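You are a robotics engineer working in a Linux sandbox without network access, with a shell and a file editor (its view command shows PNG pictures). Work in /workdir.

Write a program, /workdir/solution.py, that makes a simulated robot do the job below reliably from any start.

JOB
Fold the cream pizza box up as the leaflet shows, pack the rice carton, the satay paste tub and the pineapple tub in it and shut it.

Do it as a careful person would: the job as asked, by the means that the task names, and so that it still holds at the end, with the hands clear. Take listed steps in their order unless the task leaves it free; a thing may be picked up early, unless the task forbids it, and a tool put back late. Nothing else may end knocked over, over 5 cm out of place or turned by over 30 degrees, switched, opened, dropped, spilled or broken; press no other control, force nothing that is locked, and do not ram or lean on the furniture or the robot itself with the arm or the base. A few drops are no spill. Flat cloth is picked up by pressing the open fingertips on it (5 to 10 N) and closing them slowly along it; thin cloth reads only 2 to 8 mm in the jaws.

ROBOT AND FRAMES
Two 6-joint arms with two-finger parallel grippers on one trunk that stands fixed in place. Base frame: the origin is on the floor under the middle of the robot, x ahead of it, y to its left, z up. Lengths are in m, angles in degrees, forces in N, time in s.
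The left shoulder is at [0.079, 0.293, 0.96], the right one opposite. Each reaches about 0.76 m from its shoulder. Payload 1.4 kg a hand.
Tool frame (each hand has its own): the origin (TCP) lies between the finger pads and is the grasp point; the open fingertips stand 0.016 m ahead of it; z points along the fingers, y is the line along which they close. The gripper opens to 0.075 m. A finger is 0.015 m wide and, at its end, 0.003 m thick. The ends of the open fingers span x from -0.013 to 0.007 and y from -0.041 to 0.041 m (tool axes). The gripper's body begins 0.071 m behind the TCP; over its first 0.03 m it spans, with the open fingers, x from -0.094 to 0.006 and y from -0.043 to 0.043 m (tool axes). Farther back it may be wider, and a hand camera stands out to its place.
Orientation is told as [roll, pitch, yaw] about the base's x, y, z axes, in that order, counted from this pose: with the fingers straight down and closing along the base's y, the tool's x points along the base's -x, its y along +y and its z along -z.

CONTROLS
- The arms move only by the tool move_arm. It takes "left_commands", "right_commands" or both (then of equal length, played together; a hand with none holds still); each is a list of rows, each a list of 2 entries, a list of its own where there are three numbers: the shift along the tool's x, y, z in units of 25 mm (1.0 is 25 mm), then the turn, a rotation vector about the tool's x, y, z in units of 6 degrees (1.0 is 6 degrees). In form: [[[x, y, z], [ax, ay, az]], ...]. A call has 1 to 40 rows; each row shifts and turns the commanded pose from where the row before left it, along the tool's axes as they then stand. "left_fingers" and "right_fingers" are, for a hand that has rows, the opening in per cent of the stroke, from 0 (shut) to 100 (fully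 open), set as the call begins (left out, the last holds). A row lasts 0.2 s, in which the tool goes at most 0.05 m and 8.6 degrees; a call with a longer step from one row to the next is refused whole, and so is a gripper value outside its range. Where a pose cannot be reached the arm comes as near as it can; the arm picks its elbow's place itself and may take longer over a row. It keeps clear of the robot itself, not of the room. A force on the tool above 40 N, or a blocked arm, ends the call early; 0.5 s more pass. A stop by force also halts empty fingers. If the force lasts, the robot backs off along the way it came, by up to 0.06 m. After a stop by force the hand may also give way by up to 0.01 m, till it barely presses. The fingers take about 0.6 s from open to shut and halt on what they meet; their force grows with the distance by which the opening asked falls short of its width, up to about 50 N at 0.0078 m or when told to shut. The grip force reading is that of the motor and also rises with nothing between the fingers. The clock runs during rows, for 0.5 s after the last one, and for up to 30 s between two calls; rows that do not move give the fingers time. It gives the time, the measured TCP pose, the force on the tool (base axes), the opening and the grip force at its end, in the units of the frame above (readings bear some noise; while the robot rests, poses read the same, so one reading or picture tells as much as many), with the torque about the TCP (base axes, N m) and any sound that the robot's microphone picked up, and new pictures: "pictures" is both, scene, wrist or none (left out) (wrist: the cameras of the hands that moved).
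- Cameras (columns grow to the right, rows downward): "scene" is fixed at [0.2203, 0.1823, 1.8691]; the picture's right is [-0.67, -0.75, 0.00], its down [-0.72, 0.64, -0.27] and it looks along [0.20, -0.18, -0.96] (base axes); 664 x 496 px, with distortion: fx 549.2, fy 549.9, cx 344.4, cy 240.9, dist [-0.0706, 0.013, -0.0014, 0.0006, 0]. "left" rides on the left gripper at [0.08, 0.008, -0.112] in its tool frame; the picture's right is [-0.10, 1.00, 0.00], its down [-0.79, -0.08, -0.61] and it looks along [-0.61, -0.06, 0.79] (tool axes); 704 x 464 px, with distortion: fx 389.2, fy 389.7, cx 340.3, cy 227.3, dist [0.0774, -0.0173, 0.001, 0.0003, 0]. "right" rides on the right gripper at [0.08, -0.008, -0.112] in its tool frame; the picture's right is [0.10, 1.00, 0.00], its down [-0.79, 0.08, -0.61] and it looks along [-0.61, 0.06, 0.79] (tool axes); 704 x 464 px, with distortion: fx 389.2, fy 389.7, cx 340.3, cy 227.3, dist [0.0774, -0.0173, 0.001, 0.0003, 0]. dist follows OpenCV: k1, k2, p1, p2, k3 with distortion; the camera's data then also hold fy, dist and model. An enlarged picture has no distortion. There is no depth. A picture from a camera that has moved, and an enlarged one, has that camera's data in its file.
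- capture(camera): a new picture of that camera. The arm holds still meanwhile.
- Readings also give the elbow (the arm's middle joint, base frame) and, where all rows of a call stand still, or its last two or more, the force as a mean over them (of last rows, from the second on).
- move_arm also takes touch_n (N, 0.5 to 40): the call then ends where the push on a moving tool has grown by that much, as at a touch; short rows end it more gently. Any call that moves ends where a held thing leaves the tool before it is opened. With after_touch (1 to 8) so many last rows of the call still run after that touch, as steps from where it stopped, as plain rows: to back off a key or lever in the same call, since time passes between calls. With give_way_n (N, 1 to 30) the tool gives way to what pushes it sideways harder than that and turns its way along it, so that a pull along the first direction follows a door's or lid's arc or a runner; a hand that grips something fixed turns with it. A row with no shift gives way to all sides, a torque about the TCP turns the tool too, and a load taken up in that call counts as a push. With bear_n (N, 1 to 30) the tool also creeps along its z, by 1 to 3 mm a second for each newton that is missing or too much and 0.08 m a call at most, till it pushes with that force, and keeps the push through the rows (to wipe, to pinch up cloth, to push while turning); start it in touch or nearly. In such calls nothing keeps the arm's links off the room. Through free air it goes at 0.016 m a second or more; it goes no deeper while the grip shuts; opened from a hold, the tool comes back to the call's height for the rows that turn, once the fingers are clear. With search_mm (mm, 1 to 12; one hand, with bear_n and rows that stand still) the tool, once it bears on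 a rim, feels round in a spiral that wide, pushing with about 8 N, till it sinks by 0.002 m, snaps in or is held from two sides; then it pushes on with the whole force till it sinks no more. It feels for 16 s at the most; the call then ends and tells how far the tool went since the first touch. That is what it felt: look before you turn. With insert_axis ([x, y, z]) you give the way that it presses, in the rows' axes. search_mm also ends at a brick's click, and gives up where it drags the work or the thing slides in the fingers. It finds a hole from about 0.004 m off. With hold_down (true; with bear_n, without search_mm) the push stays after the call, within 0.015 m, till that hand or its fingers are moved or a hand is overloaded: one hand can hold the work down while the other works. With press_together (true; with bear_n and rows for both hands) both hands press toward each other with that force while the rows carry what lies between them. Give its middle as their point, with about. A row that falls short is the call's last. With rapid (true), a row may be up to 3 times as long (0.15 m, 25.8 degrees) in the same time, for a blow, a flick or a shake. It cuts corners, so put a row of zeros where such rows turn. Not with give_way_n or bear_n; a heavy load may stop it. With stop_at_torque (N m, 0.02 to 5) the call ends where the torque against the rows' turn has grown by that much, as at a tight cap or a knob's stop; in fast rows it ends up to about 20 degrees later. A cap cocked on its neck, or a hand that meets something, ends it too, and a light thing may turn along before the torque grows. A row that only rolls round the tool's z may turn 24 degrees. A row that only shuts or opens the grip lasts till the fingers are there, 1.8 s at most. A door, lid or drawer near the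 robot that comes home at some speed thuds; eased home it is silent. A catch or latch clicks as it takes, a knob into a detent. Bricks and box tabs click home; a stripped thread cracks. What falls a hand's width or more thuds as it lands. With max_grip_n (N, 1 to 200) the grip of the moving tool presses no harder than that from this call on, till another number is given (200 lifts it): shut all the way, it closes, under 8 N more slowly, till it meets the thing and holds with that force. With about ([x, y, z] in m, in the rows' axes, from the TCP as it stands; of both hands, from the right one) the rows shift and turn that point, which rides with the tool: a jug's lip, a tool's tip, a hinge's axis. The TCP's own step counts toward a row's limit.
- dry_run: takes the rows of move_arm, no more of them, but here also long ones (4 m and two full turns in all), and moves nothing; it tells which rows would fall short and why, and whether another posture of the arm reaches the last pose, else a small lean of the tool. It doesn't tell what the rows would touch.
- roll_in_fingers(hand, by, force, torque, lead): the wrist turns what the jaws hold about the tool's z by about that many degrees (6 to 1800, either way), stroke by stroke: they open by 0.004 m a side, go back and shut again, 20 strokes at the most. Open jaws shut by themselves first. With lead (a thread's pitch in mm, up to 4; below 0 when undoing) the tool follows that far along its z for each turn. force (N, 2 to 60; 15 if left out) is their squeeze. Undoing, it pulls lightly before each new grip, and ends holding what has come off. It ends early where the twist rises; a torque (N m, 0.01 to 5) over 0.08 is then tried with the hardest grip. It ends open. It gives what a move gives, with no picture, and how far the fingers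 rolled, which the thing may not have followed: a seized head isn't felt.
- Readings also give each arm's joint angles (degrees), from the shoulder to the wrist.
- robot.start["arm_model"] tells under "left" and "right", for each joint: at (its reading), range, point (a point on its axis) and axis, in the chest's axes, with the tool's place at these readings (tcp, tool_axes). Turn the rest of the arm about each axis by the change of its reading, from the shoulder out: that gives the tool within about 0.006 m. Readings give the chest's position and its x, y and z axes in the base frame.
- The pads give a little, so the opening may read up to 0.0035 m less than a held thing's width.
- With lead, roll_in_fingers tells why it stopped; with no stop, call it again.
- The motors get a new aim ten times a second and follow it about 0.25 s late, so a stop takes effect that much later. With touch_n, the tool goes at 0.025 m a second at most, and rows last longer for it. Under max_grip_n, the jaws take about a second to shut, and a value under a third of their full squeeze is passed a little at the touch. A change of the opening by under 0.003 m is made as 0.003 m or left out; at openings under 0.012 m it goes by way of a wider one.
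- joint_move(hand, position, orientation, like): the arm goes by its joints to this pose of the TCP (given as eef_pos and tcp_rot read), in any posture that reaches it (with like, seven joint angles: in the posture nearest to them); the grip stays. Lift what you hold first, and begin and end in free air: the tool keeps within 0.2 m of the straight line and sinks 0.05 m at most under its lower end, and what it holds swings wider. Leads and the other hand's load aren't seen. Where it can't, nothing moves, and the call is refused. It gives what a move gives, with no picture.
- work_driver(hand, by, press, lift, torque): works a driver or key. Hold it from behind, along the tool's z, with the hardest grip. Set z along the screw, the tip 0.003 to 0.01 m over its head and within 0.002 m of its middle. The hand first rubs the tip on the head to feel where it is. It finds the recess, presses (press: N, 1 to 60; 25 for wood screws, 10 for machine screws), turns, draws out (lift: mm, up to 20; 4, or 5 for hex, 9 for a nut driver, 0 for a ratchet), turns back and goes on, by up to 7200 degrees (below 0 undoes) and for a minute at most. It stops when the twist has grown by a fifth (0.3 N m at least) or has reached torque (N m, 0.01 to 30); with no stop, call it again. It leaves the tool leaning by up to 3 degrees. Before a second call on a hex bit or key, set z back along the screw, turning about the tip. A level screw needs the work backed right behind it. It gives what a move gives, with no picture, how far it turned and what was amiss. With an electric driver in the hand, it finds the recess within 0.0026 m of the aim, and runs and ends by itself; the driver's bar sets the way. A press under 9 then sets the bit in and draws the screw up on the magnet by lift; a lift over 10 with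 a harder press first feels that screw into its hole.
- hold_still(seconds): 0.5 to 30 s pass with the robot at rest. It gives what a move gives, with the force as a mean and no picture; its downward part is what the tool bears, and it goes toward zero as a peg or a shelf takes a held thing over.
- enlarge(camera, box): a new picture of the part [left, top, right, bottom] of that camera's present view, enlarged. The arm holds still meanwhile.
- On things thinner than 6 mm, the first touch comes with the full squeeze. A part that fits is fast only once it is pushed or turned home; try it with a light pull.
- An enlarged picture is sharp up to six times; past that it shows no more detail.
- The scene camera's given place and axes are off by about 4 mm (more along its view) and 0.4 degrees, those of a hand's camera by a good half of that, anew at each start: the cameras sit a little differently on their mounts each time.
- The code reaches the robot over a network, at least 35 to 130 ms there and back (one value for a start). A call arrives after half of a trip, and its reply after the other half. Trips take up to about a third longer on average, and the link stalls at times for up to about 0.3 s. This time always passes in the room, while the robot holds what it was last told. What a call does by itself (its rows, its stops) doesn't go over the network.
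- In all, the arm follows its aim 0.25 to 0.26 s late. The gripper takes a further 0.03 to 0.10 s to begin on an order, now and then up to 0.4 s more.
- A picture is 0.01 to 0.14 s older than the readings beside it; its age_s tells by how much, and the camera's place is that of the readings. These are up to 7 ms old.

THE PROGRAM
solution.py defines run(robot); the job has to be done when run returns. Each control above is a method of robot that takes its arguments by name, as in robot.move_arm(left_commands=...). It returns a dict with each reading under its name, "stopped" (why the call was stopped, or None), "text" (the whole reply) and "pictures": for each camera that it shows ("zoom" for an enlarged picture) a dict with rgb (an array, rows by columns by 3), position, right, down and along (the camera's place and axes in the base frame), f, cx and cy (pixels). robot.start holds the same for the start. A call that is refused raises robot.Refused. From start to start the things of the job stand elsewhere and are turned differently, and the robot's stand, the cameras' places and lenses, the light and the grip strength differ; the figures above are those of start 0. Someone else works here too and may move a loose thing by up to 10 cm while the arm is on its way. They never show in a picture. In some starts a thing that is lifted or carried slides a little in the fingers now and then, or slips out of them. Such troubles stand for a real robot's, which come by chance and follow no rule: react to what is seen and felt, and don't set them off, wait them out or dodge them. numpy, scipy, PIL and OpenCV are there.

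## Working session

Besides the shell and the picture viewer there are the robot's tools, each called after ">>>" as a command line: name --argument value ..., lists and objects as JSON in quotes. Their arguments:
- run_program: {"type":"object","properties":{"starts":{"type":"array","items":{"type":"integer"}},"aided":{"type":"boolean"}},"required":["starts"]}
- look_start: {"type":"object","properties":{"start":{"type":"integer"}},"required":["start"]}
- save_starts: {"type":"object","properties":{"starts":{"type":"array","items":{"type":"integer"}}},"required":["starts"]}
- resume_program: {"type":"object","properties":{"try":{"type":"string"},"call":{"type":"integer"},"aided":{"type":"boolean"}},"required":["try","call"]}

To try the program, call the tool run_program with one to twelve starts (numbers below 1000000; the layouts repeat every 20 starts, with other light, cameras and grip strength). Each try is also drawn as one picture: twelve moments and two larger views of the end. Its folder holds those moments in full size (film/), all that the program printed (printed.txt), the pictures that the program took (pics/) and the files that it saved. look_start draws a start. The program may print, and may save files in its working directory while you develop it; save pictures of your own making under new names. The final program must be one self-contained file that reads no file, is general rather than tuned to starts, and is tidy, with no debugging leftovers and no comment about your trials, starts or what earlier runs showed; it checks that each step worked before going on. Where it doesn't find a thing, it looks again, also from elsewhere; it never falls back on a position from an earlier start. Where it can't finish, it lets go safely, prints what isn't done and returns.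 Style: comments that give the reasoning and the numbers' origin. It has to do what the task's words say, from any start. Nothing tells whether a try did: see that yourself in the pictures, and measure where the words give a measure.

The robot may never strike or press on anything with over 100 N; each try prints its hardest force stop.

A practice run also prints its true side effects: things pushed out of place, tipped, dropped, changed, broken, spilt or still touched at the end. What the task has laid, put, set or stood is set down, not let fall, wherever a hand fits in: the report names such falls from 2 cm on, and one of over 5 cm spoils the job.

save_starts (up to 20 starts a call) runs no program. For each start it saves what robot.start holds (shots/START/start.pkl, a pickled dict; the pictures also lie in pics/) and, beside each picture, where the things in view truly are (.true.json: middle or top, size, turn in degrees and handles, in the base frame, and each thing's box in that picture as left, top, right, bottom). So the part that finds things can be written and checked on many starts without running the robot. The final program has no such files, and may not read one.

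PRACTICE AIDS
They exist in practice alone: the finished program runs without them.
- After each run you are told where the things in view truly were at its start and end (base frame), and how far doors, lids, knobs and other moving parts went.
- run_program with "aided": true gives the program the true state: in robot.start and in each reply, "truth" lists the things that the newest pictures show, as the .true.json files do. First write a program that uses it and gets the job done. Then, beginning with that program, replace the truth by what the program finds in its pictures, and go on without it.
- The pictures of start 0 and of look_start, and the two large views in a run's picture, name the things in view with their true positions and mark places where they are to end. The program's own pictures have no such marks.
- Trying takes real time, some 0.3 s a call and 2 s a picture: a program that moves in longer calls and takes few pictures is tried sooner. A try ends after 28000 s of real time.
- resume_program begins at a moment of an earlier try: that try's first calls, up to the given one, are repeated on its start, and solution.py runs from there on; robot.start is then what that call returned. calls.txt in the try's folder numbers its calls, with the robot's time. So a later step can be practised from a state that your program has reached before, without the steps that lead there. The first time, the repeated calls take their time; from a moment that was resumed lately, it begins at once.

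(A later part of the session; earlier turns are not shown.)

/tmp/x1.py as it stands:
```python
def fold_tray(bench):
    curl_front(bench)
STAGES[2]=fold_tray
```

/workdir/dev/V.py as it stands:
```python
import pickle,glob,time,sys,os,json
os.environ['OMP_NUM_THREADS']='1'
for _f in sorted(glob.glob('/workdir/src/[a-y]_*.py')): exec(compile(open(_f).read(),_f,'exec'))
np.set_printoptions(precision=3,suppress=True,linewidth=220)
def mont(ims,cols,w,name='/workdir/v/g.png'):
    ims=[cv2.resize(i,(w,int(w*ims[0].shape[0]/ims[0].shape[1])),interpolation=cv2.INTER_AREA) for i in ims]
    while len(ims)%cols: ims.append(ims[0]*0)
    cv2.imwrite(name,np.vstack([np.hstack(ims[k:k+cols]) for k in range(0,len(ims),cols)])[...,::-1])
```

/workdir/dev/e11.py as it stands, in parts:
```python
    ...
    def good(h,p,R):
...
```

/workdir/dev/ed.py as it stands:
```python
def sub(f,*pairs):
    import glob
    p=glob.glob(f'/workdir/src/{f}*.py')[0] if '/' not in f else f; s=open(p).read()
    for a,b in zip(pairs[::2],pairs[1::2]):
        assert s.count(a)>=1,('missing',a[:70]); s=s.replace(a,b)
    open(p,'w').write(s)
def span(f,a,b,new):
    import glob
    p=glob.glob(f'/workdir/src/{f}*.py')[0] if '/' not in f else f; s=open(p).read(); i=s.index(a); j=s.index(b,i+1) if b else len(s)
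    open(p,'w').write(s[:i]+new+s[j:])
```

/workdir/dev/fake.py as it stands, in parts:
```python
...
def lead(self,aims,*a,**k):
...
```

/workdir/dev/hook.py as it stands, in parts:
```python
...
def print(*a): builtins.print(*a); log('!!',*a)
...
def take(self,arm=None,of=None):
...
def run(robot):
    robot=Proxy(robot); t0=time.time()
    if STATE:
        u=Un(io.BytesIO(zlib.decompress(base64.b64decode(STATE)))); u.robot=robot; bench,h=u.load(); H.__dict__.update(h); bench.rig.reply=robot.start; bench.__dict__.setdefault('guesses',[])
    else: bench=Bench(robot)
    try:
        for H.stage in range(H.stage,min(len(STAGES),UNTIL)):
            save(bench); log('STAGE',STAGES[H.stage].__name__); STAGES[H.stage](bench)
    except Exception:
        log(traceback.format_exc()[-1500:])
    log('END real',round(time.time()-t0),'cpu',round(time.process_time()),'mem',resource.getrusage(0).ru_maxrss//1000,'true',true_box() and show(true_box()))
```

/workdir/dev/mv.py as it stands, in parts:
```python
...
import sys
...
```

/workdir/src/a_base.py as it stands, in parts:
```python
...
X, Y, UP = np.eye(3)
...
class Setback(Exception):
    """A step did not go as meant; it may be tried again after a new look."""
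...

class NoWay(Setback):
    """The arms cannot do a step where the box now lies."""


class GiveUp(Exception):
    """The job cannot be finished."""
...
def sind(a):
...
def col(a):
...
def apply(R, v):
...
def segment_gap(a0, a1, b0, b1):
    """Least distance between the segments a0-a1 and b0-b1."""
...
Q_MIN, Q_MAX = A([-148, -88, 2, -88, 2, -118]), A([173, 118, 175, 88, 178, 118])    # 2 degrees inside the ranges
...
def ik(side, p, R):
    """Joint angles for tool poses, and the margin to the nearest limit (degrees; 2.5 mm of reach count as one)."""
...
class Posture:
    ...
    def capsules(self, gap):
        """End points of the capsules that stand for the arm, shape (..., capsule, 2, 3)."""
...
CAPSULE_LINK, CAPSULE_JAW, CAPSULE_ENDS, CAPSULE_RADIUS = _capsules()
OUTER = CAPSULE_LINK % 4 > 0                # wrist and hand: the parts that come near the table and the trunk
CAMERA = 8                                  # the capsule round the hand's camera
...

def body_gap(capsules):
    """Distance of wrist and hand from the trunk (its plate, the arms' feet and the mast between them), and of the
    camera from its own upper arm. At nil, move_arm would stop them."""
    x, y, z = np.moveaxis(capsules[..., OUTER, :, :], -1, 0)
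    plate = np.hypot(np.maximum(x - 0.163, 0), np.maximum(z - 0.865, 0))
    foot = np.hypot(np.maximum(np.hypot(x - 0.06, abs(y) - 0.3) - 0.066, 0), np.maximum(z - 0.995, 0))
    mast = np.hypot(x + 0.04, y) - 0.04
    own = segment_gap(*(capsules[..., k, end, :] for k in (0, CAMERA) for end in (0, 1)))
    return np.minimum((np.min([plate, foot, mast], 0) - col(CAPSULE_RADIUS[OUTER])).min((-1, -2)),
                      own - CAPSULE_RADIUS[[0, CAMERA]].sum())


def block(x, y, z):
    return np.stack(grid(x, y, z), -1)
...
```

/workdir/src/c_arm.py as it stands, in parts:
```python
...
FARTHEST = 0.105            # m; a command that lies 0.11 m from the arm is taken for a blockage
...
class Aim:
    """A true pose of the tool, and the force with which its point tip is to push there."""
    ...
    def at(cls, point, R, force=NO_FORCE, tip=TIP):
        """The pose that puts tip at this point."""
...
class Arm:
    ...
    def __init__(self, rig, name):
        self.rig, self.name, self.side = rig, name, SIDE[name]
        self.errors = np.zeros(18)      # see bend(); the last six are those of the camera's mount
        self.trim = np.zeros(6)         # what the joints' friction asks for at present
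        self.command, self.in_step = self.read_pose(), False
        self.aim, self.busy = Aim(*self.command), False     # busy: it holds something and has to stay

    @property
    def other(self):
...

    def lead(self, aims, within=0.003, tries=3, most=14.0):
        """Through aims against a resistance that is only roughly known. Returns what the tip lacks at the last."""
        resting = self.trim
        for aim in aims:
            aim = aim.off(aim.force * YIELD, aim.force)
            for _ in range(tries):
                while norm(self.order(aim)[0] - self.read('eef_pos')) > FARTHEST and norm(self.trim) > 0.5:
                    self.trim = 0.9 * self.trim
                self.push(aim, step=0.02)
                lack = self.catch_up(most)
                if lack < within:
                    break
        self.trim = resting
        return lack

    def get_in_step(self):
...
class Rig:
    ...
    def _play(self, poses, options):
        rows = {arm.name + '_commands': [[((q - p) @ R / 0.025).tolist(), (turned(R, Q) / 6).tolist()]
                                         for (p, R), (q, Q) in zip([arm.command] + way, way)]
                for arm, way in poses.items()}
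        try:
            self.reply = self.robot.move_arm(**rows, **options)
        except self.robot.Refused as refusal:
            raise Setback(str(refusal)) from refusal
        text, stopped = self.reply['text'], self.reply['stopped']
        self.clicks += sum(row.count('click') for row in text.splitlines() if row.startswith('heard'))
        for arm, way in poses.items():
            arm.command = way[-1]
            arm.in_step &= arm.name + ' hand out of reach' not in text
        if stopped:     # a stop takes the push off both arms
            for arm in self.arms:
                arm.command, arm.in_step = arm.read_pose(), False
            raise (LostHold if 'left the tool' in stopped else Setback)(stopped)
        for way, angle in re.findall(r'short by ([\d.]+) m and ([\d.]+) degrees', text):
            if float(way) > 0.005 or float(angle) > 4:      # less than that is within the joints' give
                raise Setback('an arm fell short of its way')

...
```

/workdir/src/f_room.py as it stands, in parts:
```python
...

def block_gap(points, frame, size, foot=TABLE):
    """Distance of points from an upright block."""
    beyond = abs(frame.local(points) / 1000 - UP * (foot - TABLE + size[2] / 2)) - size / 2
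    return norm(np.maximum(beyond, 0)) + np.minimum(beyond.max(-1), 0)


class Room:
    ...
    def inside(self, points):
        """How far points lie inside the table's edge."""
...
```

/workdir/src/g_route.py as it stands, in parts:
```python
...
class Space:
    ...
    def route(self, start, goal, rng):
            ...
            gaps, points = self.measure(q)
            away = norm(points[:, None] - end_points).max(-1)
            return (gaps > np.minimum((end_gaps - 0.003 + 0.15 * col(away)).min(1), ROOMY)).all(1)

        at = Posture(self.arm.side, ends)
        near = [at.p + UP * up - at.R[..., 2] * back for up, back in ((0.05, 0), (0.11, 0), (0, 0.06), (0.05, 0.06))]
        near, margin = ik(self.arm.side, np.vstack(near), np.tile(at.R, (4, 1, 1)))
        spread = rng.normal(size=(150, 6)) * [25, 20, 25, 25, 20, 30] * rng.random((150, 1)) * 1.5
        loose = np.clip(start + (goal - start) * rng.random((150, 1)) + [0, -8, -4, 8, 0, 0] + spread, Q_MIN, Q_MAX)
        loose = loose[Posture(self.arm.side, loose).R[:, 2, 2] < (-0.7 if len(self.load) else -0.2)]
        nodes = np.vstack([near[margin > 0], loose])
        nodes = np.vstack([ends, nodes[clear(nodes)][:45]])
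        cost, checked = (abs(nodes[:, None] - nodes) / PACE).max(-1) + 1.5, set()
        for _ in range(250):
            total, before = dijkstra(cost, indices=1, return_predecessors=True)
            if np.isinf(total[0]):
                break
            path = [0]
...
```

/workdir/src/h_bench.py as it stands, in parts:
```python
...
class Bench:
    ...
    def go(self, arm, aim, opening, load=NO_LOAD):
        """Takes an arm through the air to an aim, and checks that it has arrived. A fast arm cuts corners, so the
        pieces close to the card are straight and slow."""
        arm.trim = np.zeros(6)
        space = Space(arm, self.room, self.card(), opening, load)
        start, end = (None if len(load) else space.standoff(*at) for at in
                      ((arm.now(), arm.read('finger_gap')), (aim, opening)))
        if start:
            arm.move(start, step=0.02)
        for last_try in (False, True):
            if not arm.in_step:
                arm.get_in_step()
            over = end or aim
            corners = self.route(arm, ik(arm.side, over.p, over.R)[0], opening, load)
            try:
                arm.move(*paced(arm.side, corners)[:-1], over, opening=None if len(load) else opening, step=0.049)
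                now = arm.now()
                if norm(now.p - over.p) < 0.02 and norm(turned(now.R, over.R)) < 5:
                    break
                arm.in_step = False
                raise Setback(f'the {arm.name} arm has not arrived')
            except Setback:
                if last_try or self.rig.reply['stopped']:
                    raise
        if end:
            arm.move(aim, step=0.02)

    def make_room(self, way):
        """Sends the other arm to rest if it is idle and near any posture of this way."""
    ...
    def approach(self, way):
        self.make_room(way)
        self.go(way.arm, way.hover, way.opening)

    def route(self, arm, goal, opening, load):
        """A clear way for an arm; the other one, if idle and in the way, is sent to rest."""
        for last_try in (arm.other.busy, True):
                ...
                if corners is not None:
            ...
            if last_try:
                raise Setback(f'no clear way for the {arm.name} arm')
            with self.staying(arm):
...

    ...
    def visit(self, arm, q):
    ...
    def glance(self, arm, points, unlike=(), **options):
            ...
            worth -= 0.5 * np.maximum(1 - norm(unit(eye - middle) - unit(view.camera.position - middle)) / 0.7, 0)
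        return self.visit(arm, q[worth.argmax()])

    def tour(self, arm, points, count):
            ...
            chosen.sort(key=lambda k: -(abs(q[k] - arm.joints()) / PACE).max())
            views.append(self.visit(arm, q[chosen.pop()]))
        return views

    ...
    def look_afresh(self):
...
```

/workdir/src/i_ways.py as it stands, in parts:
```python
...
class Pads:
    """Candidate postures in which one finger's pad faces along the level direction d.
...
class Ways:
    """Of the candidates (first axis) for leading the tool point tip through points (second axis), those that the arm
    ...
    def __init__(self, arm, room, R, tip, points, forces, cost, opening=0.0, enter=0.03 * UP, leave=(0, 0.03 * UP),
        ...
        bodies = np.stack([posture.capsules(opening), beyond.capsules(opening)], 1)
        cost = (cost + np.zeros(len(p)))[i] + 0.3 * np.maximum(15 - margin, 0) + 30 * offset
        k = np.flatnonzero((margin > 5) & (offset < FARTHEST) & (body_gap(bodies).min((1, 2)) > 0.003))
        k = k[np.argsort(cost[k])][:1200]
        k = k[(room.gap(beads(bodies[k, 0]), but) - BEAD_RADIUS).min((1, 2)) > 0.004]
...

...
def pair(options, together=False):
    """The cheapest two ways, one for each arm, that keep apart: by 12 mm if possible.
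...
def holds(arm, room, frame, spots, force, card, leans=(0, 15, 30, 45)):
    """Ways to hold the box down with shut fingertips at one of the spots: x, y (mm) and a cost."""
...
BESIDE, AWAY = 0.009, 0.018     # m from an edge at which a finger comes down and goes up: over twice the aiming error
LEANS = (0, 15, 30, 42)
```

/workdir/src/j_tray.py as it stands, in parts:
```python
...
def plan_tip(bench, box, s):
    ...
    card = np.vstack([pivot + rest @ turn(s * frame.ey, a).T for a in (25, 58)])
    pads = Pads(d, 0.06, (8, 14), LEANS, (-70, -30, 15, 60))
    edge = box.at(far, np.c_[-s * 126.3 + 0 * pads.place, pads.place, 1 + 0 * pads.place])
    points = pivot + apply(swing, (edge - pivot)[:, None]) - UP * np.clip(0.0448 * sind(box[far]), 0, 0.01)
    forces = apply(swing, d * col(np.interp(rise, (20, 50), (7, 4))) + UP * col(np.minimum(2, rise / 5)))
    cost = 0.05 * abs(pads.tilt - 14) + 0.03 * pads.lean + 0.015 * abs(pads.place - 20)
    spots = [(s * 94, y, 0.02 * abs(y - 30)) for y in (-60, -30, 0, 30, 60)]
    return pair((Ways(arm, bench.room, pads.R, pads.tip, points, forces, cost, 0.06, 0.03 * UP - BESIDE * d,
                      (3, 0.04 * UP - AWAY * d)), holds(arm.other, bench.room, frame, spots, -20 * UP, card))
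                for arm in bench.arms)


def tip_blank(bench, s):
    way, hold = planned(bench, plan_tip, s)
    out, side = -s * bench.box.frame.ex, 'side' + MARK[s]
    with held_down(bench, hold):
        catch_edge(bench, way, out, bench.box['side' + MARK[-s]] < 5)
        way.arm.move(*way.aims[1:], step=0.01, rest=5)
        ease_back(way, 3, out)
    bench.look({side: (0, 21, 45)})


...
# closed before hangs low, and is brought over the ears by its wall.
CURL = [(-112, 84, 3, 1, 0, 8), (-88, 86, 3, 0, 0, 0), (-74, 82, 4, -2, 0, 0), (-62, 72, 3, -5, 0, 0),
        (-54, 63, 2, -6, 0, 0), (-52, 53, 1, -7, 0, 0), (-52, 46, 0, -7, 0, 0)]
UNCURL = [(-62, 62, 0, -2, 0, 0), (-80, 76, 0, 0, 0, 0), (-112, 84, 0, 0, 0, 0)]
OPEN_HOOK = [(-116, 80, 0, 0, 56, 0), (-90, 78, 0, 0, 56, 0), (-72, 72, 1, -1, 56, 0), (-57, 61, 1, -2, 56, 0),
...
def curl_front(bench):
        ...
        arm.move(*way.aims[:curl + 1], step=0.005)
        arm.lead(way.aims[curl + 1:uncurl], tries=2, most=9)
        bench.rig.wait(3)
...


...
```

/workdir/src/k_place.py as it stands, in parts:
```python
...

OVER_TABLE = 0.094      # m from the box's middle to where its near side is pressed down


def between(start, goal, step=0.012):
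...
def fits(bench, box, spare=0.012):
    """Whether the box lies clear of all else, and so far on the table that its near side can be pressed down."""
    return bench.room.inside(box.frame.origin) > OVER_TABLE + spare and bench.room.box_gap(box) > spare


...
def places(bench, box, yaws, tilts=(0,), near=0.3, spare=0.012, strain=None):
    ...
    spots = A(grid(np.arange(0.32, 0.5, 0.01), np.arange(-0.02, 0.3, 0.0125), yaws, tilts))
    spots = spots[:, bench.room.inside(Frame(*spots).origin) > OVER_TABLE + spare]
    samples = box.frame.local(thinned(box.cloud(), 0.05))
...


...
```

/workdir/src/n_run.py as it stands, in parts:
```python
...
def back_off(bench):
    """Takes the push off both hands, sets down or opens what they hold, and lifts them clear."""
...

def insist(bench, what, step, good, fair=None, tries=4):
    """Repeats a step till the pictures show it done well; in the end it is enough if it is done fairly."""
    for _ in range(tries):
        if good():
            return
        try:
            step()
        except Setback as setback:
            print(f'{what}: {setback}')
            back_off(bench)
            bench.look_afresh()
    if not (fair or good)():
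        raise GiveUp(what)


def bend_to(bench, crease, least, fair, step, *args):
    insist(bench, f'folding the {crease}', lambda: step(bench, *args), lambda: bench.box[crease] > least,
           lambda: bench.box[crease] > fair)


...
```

```bash
cd /workdir; python3 - <<'E'
import sys; sys.path.insert(0,'dev')
from ed import *
span('a_','def body_gap','def block',"""def body_gap(capsules):
    \"\"\"Distance of wrist and hand from the trunk's plate and the arms' feet, of the arm from the mast between them,
    and of the camera from its own upper arm. At nil, move_arm would stop them.\"\"\"
    x, y, z = np.moveaxis(capsules[..., OUTER, :, :], -1, 0)
    plate = np.hypot(np.maximum(x - 0.163, 0), np.maximum(z - 0.865, 0))
    foot = np.hypot(np.maximum(np.hypot(x - 0.06, abs(y) - 0.3) - 0.066, 0), np.maximum(z - 0.995, 0))
    trunk = (np.minimum(plate, foot).min(-1) - CAPSULE_RADIUS[OUTER]).min(-1)
    mast = (np.hypot(capsules[..., 0] + 0.04, capsules[..., 1]).min(-1) - CAPSULE_RADIUS).min(-1) - 0.04
    own = segment_gap(*(capsules[..., k, end, :] for k in (0, CAMERA) for end in (0, 1)))
    return np.min([trunk, mast, own - CAPSULE_RADIUS[[0, CAMERA]].sum()], 0)


""")
sub('c_',"""        self.aim, self.busy = Aim(*self.command), False     # busy: it holds something and has to stay
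""","""        self.aim, self.busy = Aim(*self.command), False     # busy: it holds something and has to stay
        self.used, self.shunned = [], []    # postures in which it has begun this try of a step, and failed tries
""")
sub('i_',"""        cost = (cost + np.zeros(len(p)))[i] + 0.3 * np.maximum(15 - margin, 0) + 30 * offset
        k = np.flatnonzero((margin > 5) & (offset < FARTHEST) & (body_gap(bodies).min((1, 2)) > 0.003))
""","""        tight = body_gap(bodies).min((1, 2))
        cost = (cost + np.zeros(len(p)))[i] + 0.3 * np.maximum(15 - margin, 0) + 30 * offset + \\
            250 * np.maximum(0.015 - tight, 0) + sum(3 * (abs(q[i, 1] - old).max(1) < 15) for old in arm.shunned)
        k = np.flatnonzero((margin > 5) & (offset < FARTHEST) & (tight > 0.003))
""")
sub('h_',"""        self.make_room(way)
        self.go(way.arm, way.hover, way.opening)
""","""        way.arm.used.append(ik(way.arm.side, way.aims[0].p, way.aims[0].R)[0])
        self.make_room(way)
        self.go(way.arm, way.hover, way.opening)
""","""            views.append(self.visit(arm, q[chosen.pop()]))
""","""            with suppress(OutOfReach):
                views.append(self.visit(arm, q[chosen.pop()]))
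""","""        return self.visit(arm, q[worth.argmax()])
""","""        for best in np.argsort(-worth)[:3]:
            with suppress(OutOfReach, NoWay):
                return self.visit(arm, q[best])
        return self.take(arm)
""","""                raise Setback(f'the {arm.name} arm has not arrived')
            except Setback:
                if last_try or self.rig.reply['stopped']:
                    raise
""","""                raise OutOfReach(f'the {arm.name} arm has not arrived')
            except OutOfReach:
                if last_try:
                    raise
""","raise Setback(f'no clear way for the {arm.name} arm')","raise OutOfReach(f'no clear way for the {arm.name} arm')",
"with suppress(OutOfReach, NoWay):","with suppress(OutOfReach):")
sub('c_',"raise Setback('an arm fell short of its way')","raise OutOfReach('an arm fell short of its way')")
sub('a_','''class NoWay(Setback):''','''class OutOfReach(Setback):
    """An arm has not got to where it was sent, though it has touched nothing."""


class NoWay(Setback):''')
sub('g_',"+ [0, -8, -4, 8, 0, 0] + spread, Q_MIN, Q_MAX)","+ [0, -8, -4, 8, 0, 0] + spread,\n                        Q_MIN + 5, Q_MAX - 5)")
span('n_','def insist','def bend_to','''def insist(bench, what, step, good, fair=None, tries=4):
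    """Repeats a step, in other postures if there are any, till the pictures show it done well; in the end it is
    enough if it is done fairly."""
    for attempt in range(tries):
        for arm in bench.arms:
            arm.shunned, arm.used = arm.shunned + arm.used if attempt else [], []
        if good():
            return
        try:
            step()
        except Setback as setback:
            print(f'{what}: {setback}')
            back_off(bench)
            bench.look_afresh()
    if not (fair or good)():
        raise GiveUp(what)


''')
span('j_',"    pads = Pads(d, 0.06, (8, 14), LEANS, (-70","def tip_blank",'''    forces = apply(swing, d * col(np.interp(rise, (20, 50), (7, 4))) + UP * col(np.minimum(2, rise / 5)))
    options = []
    for middle in (30, -20):    # the push has to aim at the holding finger, or the blank spins about it
        pads = Pads(d, 0.06, (8, 14), LEANS, (middle - 30, middle, middle + 30))
        edge = box.at(far, np.c_[-s * 126.3 + 0 * pads.place, pads.place, 1 + 0 * pads.place])
        points = pivot + apply(swing, (edge - pivot)[:, None]) - UP * np.clip(0.0448 * sind(box[far]), 0, 0.01)
        cost = 0.05 * abs(pads.tilt - 14) + 0.03 * pads.lean + 0.015 * abs(pads.place - 20)
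        # The crease levers the side up about its outer part, which therefore has to lie on the table.
        spots = [(s * 94, y, 0.02 * abs(y - 30)) for y in (middle - 20, middle, middle + 20)
                 if bench.room.inside(frame.at(s * 118, y, 0)) > 0]
        options += [(Ways(arm, bench.room, pads.R, pads.tip, points, forces, cost, 0.06, 0.03 * UP - BESIDE * d,
                          (3, 0.04 * UP - AWAY * d)), holds(arm.other, bench.room, frame, spots, -20 * UP, card))
                    for arm in bench.arms if spots]
    return pair(options)


''')
sub('j_',"""CURL = [(-112, 84, 3, 1, 0, 8), (-88, 86, 3, 0, 0, 0), (-74, 82, 4, -2, 0, 0), (-62, 72, 3, -5, 0, 0),
        (-54, 63, 2, -6, 0, 0), (-52, 53, 1, -7, 0, 0), (-52, 46, 0, -7, 0, 0)]
""","""CURL = [(-112, 84, 3, 1, 0, 8), (-84, 87, 3, 0, 0, 0), (-70, 86, 4, 0, 0, 0), (-60, 82, 4, -1.5, 0, 0),
        (-52, 73, 3, -4, 0, 0), (-49, 63, 2, -6, 0, 0), (-50, 54, 1, -7, 0, 0), (-52, 46, 0, -7, 0, 0)]
""","arm.lead(way.aims[curl + 1:uncurl], tries=2, most=9)","arm.lead(way.aims[curl + 1:uncurl], most=9)")
sub('k_',"""OVER_TABLE = 0.094      # m from the box's middle to where its near side is pressed down

""","""def over_table(box):
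    \"\"\"How far (m) the box's middle has to lie inside the table's edge: by its base, and by most of its near side as
    long as that has yet to be creased.\"\"\"
    return 0.094 if box['side-'] > 8 else 0.11

""","""    \"\"\"Whether the box lies clear of all else, and so far on the table that its near side can be pressed down.\"\"\"
    return bench.room.inside(box.frame.origin) > OVER_TABLE + spare""","""    return bench.room.inside(box.frame.origin) > over_table(box) + spare""","> OVER_TABLE + spare]","> over_table(box) + spare]")
E
sed -i "s/bench.__dict__.setdefault('guesses',\[\])/bench.__dict__.setdefault('guesses',[]); [a.__dict__.setdefault(k,[]) for a in bench.arms for k in ('used','shunned')]/" dev/hook.py
dev/mk cheat=1 until=3 from=089_start13:435 film=curl_front extra=/tmp/x1.py; sed -n 1,60p dev/fake.py | cut -c1-200
```

```text
2770 lines
# offline harness: perfect kinematics, looks return the expected angles
exec(open('/workdir/dev/V.py').read()); exec(open('/workdir/dev/lay.py').read())
import inspect,traceback
class Fake:
    class Refused(Exception): pass
    def __init__(s,n):
        s.start=pickle.load(open(f'/workdir/shots/{n}/start.pkl','rb')); s.r=dict(s.start); s.t=0; s.calls=0; s.pics=0; s.worst=1; s.notes=[]
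        s.pose={h:(A(s.r[h+'_eef_pos']),Rotation.from_euler('xyz',s.r[h+'_tcp_rot'],degrees=True).as_matrix()@DOWN) for h in SIDE}
    def rep(s,dt):
        s.t+=dt+.1; s.calls+=1; s.r=dict(s.r,t=s.t,text='',stopped=None)
        for h,(p,R) in s.pose.items():
            s.r[h+'_eef_pos']=p; s.r[h+'_tcp_rot']=Rotation.from_matrix(R@DOWN).as_euler('xyz',degrees=True)
        return s.r
    def move_arm(s,**k):
        n=0; P={}
        for h in SIDE:
            rows=k.get(h+'_commands'); P[h]=[s.pose[h]]
            if rows:
                n=len(rows); assert 0<n<=40
                for a,b in rows:
                    assert norm(A(a))*.025<=.05 and norm(A(b))*6<=8.6,(a,b)
                    p,R=s.pose[h]; s.pose[h]=(p+R@A(a)*.025,R@turn(A(b)*6)); P[h].append(s.pose[h])
                if h+'_fingers' in k: s.r[h+'_finger_gap']=k[h+'_fingers']*STROKE/100
        C={}
        for h in SIDE:
            q,m=ik(SIDE[h],A([p for p,R in P[h]]),A([R for p,R in P[h]])); C[h]=Posture(SIDE[h],q).capsules(s.r[h+'_finger_gap'])
            if m.min()<-1.8: s.notes.append(f'{where()} {h} margin {m.min():.1f}')
            if body_gap(C[h]).min()<-.002: s.notes.append(f'{where()} {h} trunk {body_gap(C[h]).min():.3f}')
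        g=arms_gap(C['left'],C['right']).min()
        if g<0: s.notes.append(f'{where()} arms {g:.3f}')
        return s.rep(.2*n+.5)
    def joint_move(s,hand,position,orientation,like): return s.rep(1)
    def hold_still(s,seconds): return s.rep(seconds)
def where(): return '/'.join(f.function for f in inspect.stack()[::-1] if '/src/' in f.filename and f.function not in ('<lambda>','insist','bend_to','_play','move'))
class Dummy: pass
def take(self,arm=None,of=None):
    v=Dummy(); self.rig.robot.pics+=1; self.rig.robot.t+=.1
    v.camera=carried(self.mounts[arm],(np.zeros(3),np.eye(3)),arm.read_pose()) if arm else self.scene
    return v
Bench.take=take
def calibrate(self,count,rough):
    rim=np.vstack([self.box.at(name, flat[~crease]) for name, (flat, _, crease) in EDGES.items()])
    for arm in self.arms:
        self.rest(arm.other); self.tour(arm,rim,count)
Bench.calibrate=calibrate
def find_blank(self): self.box=Box(Frame(*BLANK[self.n]))
Bench.find_blank=find_blank
def set_room(room,n):
    e,a,b=LAY[n]; a,b=A(a),A(b); d=a-b; T=truth0(n)
    room.edge=Frame(e,0,0); room.leaflet=Frame(*(a+b)/2,np.degrees(np.arctan2(-d[0],d[1]))); room.board=Frame(*BOARD[n])
    for it,y in zip(room.items,(1,-1,0)):
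        t=T.get(it.name)
        if t: it.frame=Frame(*t['centre'][:2],t['yaw'])
        else: it.frame=None
    known=[(it,y) for it,y in zip(room.items,(1,-1,0)) if it.frame and y]
    sg=np.sign(room.board.local(known[0][0].frame.origin)[1])*known[0][1] if known else 1
    for it,y in zip(room.items,(1,-1,0)):
        if not it.frame: it.frame=Frame(*room.board.at(0,86*y*sg,0)[:2],BOARD[n][2])
def find_room(self,views): set_room(self.room,self.n)
Bench.find_room=find_room
```

>>> resume_program --try "089_start13" --call 435 --aided true

```text
start 13: the program ran to its end; ended at 707 s after 79 calls; force stops 0; side effects: none; picture: runs/091_start13/film.png
truly, at the start (base frame, m): cream pizza box middle [0.555, 0.2, 0.742], turned 17.0 degrees; rice carton middle [0.518, -0.31, 0.764], turned -151.0 degrees; cream pizza box inside top [0.555, 0.202, 0.743], turned 17.0 degrees; satay paste tub middle [0.435, -0.159, 0.765], turned -151.0 degrees; pineapple tub middle [0.476, -0.233, 0.765], turned -151.0 degrees; cream pizza box left side middle [0.456, 0.169, 0.742], turned to -0.0 degrees (shut 90.0, open 0.0); cream pizza box left front ear middle [0.489, 0.062, 0.742], turned to 0.0 degrees (shut 90.0, open 0.0); cream pizza box left back ear middle [0.424, 0.273, 0.742], turned to -0.0 degrees (shut 90.0, open 0.0); rice kit board middle [0.476, -0.233, 0.744], turned -151.0 degrees; cream pizza box front wall middle [0.588, 0.096, 0.742], turned to -0.0 degrees (shut 90.0, open 0.0); cream pizza box wall top middle [0.596, 0.071, 0.742], turned to 0.0 degrees (shut 90.0, open 0.0); cream pizza box inner wall middle [0.603, 0.046, 0.742], turned to 0.0 degrees (shut 90.0, open 0.0); cream pizza box back wall middle [0.523,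 0.304, 0.742], turned to -0.0 degrees (shut 90.0, open 0.0); cream pizza box left lid wing middle [0.401, 0.378, 0.741], turned to 0.0 degrees (shut 90.0, open 0.0); cream pizza box lid middle [0.492, 0.403, 0.741], turned to 0.0 degrees (shut 90.0, open 0.0); cream pizza box right side middle [0.655, 0.231, 0.742], turned to -0.0 degrees (shut 90.0, open 0.0)
truly, at the end (base frame, m): cream pizza box middle [0.41, 0.128, 0.741], turned 8.0 degrees; rice carton middle [0.518, -0.31, 0.764], turned -151.0 degrees; cream pizza box inside top [0.41, 0.129, 0.743], turned 8.0 degrees; satay paste tub middle [0.435, -0.159, 0.765], turned -151.0 degrees; pineapple tub middle [0.476, -0.233, 0.765], turned -151.0 degrees; cream pizza box left back ear middle [0.338, 0.203, 0.769], turned to 87.9 degrees (shut 90.0, open 0.0); cream pizza box inner wall middle [0.428, -0.006, 0.798], turned to -0.5 degrees (shut 90.0, open 0.0); cream pizza box left front ear middle [0.364, 0.037, 0.769], turned to 89.6 degrees (shut 90.0, open 0.0); cream pizza box back wall middle [0.395, 0.236, 0.742], turned to 1.4 degrees (shut 90.0, open 0.0); cream pizza box wall top middle [0.426, 0.011, 0.779], turned to -0.8 degrees (shut 90.0, open 0.0); cream pizza box right back ear middle [0.461, 0.218, 0.77], turned to 91.9 degrees (shut 90.0, open 0.0); cream pizza box left side middle [0.325, 0.116, 0.764], turned to 78.6 degrees (shut 90.0, open 0.0); cream pizza box front wall middle [0.424, 0.027, 0.759], turned to 50.2 degrees (shut 90.0, open 0.0); cream pizza box lid middle [0.381, 0.339, 0.743], turned to -1.1 degrees (shut 90.0, open 0.0); cream pizza box right front ear middle [0.48, 0.054, 0.77], turned to 91.5 degrees (shut 90.0, open 0.0); cream pizza box left lid wing middle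 [0.287, 0.329, 0.743], turned to 1.1 degrees (shut 90.0, open 0.0)
truly, parts that move: cream pizza box left side turns from 90 (shut) to 0 (open) degrees: -0 at the start, -0 to 79.7 on the way, 78.6 at the end; cream pizza box left front ear turns from 90 (shut) to 0 (open) degrees: 0 at the start, 0 to 118.9 on the way, 89.6 at the end; cream pizza box left back ear turns from 90 (shut) to 0 (open) degrees: -0 at the start, -0 to 87.9 on the way, 87.9 at the end; cream pizza box front wall turns from 90 (shut) to 0 (open) degrees: -0 at the start, -0 to 94.5 on the way, 50.2 at the end; cream pizza box wall top turns from 90 (shut) to 0 (open) degrees: 0 at the start, -0.8 to 13.5 on the way, -0.8 at the end; cream pizza box inner wall turns from 90 (shut) to 0 (open) degrees: 0 at the start, -0.5 to 11.5 on the way, -0.5 at the end; cream pizza box back wall turns from 90 (shut) to 0 (open) degrees: -0 at the start, -0 to 1.4 on the way, 1.4 at the end; cream pizza box left lid wing turns from 90 (shut) to 0 (open) degrees: 0 at the start, 0 to 1.1 on the way, 1.1 at the end
```

```bash
cd /workdir; dev/fl 091 435 520 all | cut -c1-150 | tail -32; python3 dev/mv.py 074_start0 456 466 | cut -c1-150
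```

```text
447 l [0 55 3]>[-2 56 1]F[-1 1 14]  
449 r [-8 -203 67]>[-7 -205 65]F[3 1 -1]  
451 r [-9 -192 51]>[-10 -193 53]F[-1 0 0]  
453 r [-9 -192 31]>[-6 -193 34]F[-1 0 0]  
456 r [-10 -112 84]>[-8 -103 88]F[-2 -1 -1]  F75 fe-86 T6 I5
458 r [-10 -82 87]>[-8 -76 89]F[-3 -5 -1]  F91 fe-95 fe+93 T8 I7
460 r [-10 -82 87]>[-8 -76 89]F[-1 -2 0]  
462 r [-10 -82 87]>[-8 -76 89]F[0 -3 -1]  
464 r [-10 -68 86]>[-7 -61 91]F[-3 -5 2]  F94 fe-119 fe+109 T14 I12
466 r [-10 -68 86]>[-6 -57 93]F[-3 -3 -0]  F51 fe-95 fe+95 T0 I0
468 r [-10 -68 86]>[-10 -53 86]F[-3 -3 0]  fe-90 fe+92
470 r [-10 -58 81]>[-12 -55 75]F[-1 0 0]  
472 r [-10 -58 81]>[-12 -57 75]F[1 0 -1]  
474 r [-10 -58 81]>[-11 -58 78]F[2 1 -1]  
476 r [-10 -50 71]>[-12 -62 67]F[-2 -2 0]  
478 r [-10 -50 71]>[-11 -55 67]F[1 0 -0]  
480 r [-10 -50 71]>[-12 -52 66]F[3 2 -0]  
482 r [-10 -48 59]>[-14 -56 54]F[-1 0 0]  
484 r [-10 -48 59]>[-10 -53 55]F[1 2 0]  
486 r [-10 -48 59]>[-10 -49 56]F[-1 0 -1]  
488 r [-10 -49 50]>[-15 -57 44]F[-4 -2 0]  
490 r [-10 -49 50]>[-11 -53 47]F[-3 -1 -0]  
492 r [-10 -49 50]>[-10 -52 48]F[1 2 -0]  
494 r [-10 -52 42]>[-11 -58 40]F[2 2 -0]  
496 r [-10 -52 42]>[-9 -56 41]F[-2 -1 -1]  
498 r [-10 -52 42]>[-10 -54 42]F[0 0 0]  
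501 r [-10 -112 105]>[-10 -115 98]F[0 0 -0]  
503 l [0 55 33]>[-2 55 27]F[2 0 -0]  
505 r [-5 -115 128]>[-4 -117 125]F[0 1 -1]  
507 r [-76 -119 147]>[-71 -122 145]F[3 2 0]  
510 l [-2 68 75]>[-4 66 70]F[-1 0 -1]  
512 l [-41 74 124]>[-43 75 125]F[1 -2 1]  
457 lead/play r 2 aim [-10.  -86.2  86. ] now [ -5.3 -76.3  89.4] F [0. 3. 0.] ft [-2.1 -4.6 -0.2] gap 0 z [ 4.9  1.  -8.7] x [-8.7 -0.2 -4.9]
459 lead/play r 1 aim [-10.  -86.2  86. ] now [ -6.6 -77.6  89.3] F [0. 3. 0.] ft [-0.6 -4.6  0.2] gap 0 z [ 4.8  0.7 -8.7] x [-8.7 -0.4 -4.8]
461 lead/play r 2 aim [-10.  -71.   80.8] now [ -7.7 -60.3  82.1] F [-0.  5. -2.] ft [-1.6 -5.   2. ] gap 0 z [ 4.7  1.1 -8.7] x [-8.8 -0.2 -4.8]
463 lead/play r 1 aim [-10.  -71.   80.8] now [ -7.7 -60.2  82.4] F [-0.  5. -2.] ft [-0.3 -3.1  1.9] gap 0 z [ 4.7  1.1 -8.7] x [-8.8 -0.2 -4.8]
465 lead/play r 2 aim [-10.  -59.6  69. ] now [ -8.9 -49.   68.8] F [ 0.  4. -5.] ft [1.3 0.2 4.2] gap 0 z [ 4.5  0.6 -8.9] x [-8.9 -0.5 -4.5]
```

```bash
cd /workdir; python3 - <<'E'
import sys; sys.path.insert(0,'dev')
from ed import *
sub('j_',"""(-84, 87, 3, 0, 0, 0), (-70, 86, 4, 0, 0, 0), (-60, 82, 4, -1.5, 0, 0),
        (-52, 73, 3, -4, 0, 0), (-49, 63, 2, -6, 0, 0), (-50, 54, 1, -7, 0, 0), (-52, 46, 0, -7, 0, 0)]""",
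"""(-84, 84, 3, 0, 0, 0), (-70, 81, 4, -1, 0, 0), (-59, 77, 4.5, -2, 0, 0),
        (-52, 70, 3.5, -4, 0, 0), (-49, 62, 2, -6, 0, 0), (-50, 54, 1, -7, 0, 0), (-52, 46, 0, -7, 0, 0)]""",
"arm.lead(way.aims[curl + 1:uncurl], most=9)","arm.lead(way.aims[curl + 1:uncurl], most=10, stuck=0.011)")
sub('c_','''    def lead(self, aims, within=0.003, tries=3, most=14.0):
        """Through aims against a resistance that is only roughly known. Returns what the tip lacks at the last."""''',
'''    def lead(self, aims, within=0.003, tries=3, most=14.0, stuck=1.0):
        """Through aims against a resistance that is only roughly known, till the tip lacks more than stuck to one.
        Returns what it lacks at the last."""''','''                if lack < within:
                    break
        self.trim''','''                if lack < within:
                    break
            if lack > stuck:
                break
        self.trim''')
E
dev/mk cheat=1 until=3 from=089_start13:435 film=curl_front extra=/tmp/x1.py
```

```text
2773 lines
```

>>> resume_program --try "089_start13" --call 435 --aided true

```text
start 13: the program ran to its end; ended at 701 s after 65 calls; force stops 0; side effects: none; picture: runs/092_start13/film.png
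truly, at the start (base frame, m): cream pizza box middle [0.555, 0.2, 0.742], turned 17.0 degrees; rice carton middle [0.518, -0.31, 0.764], turned -151.0 degrees; cream pizza box inside top [0.555, 0.202, 0.743], turned 17.0 degrees; satay paste tub middle [0.435, -0.159, 0.765], turned -151.0 degrees; pineapple tub middle [0.476, -0.233, 0.765], turned -151.0 degrees; cream pizza box left side middle [0.456, 0.169, 0.742], turned to -0.0 degrees (shut 90.0, open 0.0); cream pizza box left front ear middle [0.489, 0.062, 0.742], turned to 0.0 degrees (shut 90.0, open 0.0); cream pizza box left back ear middle [0.424, 0.273, 0.742], turned to -0.0 degrees (shut 90.0, open 0.0); rice kit board middle [0.476, -0.233, 0.744], turned -151.0 degrees; cream pizza box front wall middle [0.588, 0.096, 0.742], turned to -0.0 degrees (shut 90.0, open 0.0); cream pizza box wall top middle [0.596, 0.071, 0.742], turned to 0.0 degrees (shut 90.0, open 0.0); cream pizza box inner wall middle [0.603, 0.046, 0.742], turned to 0.0 degrees (shut 90.0, open 0.0); cream pizza box back wall middle [0.523, 0.304, 0.742], turned to -0.0 degrees (shut 90.0, open 0.0); cream pizza box left lid wing middle [0.401, 0.378, 0.741], turned to 0.0 degrees (shut 90.0, open 0.0); cream pizza box lid middle [0.492, 0.403, 0.741], turned to 0.0 degrees (shut 90.0, open 0.0); cream pizza box right side middle [0.655, 0.231, 0.742], turned to -0.0 degrees (shut 90.0, open 0.0)
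truly, at the end (base frame, m): cream pizza box middle [0.41, 0.128, 0.741], turned 8.0 degrees; rice carton middle [0.518, -0.31, 0.764], turned -151.0 degrees; cream pizza box inside top [0.41, 0.129, 0.743], turned 8.0 degrees; satay paste tub middle [0.435, -0.159, 0.765], turned -151.0 degrees; pineapple tub middle [0.476, -0.233, 0.765], turned -151.0 degrees; cream pizza box left back ear middle [0.339, 0.203, 0.768], turned to 87.9 degrees (shut 90.0, open 0.0); cream pizza box inner wall middle [0.425, 0.017, 0.807], turned to 6.2 degrees (shut 90.0, open 0.0); cream pizza box back wall middle [0.395, 0.236, 0.742], turned to 1.4 degrees (shut 90.0, open 0.0); cream pizza box wall top middle [0.425, 0.015, 0.781], turned to 34.5 degrees (shut 90.0, open 0.0); cream pizza box left front ear middle [0.365, 0.037, 0.768], turned to 89.6 degrees (shut 90.0, open 0.0); cream pizza box right back ear middle [0.458, 0.217, 0.768], turned to 91.9 degrees (shut 90.0, open 0.0); cream pizza box left side middle [0.326, 0.116, 0.764], turned to 81.1 degrees (shut 90.0, open 0.0); cream pizza box front wall middle [0.423, 0.029, 0.76], turned to 53.7 degrees (shut 90.0, open 0.0); cream pizza box lid middle [0.381, 0.339, 0.743], turned to -1.1 degrees (shut 90.0, open 0.0); cream pizza box right side middle [0.494, 0.139, 0.764], turned to 81.1 degrees (shut 90.0, open 0.0); cream pizza box left lid wing middle [0.287, 0.329, 0.743], turned to 1.1 degrees (shut 90.0, open 0.0)
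truly, parts that move: cream pizza box left side turns from 90 (shut) to 0 (open) degrees: -0 at the start, -0 to 81.1 on the way, 81.1 at the end; cream pizza box left front ear turns from 90 (shut) to 0 (open) degrees: 0 at the start, 0 to 125.5 on the way, 89.6 at the end; cream pizza box left back ear turns from 90 (shut) to 0 (open) degrees: -0 at the start, -0 to 87.9 on the way, 87.9 at the end; cream pizza box front wall turns from 90 (shut) to 0 (open) degrees: -0 at the start, -0 to 95.5 on the way, 53.7 at the end; cream pizza box wall top turns from 90 (shut) to 0 (open) degrees: 0 at the start, 0 to 61.8 on the way, 34.5 at the end; cream pizza box inner wall turns from 90 (shut) to 0 (open) degrees: 0 at the start, 0 to 17 on the way, 6.2 at the end; cream pizza box back wall turns from 90 (shut) to 0 (open) degrees: -0 at the start, -0 to 1.4 on the way, 1.4 at the end; cream pizza box left lid wing turns from 90 (shut) to 0 (open) degrees: 0 at the start, 0 to 1.1 on the way, 1.1 at the end
```

```bash
cd /workdir; dev/fl 092 455 505 | cut -c1-150 | tail -32
```

```text
456 r [-10 -112 84]>[-8 -104 87]F[-3 -3 -1] @404,125,7 F75 T6 I5 s-80 fe-86 be-88 s+76 fe+90 be+92
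458 r [-10 -82 84]>[-8 -75 88]F[-1 -3 0]  F92 T8 I7 fe-96 fe+95
462 r [-10 -82 84]>[-8 -78 86]F[2 1 1]  fe+93
464 r [-10 -68 80]>[-9 -68 82]F[-3 -6 1]  F94 T12 I10 fe-113 fe+106
466 r [-10 -56 76]>[-8 -57 76]F[-4 -4 2]  F96 T25 I13 s-78 fe-126 fe+117
468 r [-10 -50 68]>[-9 -49 65]F[-3 -3 5]  T46 fe-123
470 r [-10 -50 68]>[-9 -48 65]F[0 -1 3]  fe-121
472 r [-10 -48 58]>[-9 -47 61]F[3 2 8]  T54 fe-116
474 r [-10 -49 50]>[-8 -50 56]F[-2 -2 8]  F94 T58 I15 fe-118 s+79
480 r [-10 -52 42]>[-7 -50 54]F[1 2 13]  I17 s-80 fe+119
482 r [-10 -52 42]>[-7 -50 54]F[1 2 10]  T60
487 r [-10 -112 105]>[-11 -114 98]F[0 0 -0]  F54 T34 I6 fe-90 s+81 fe+92
```

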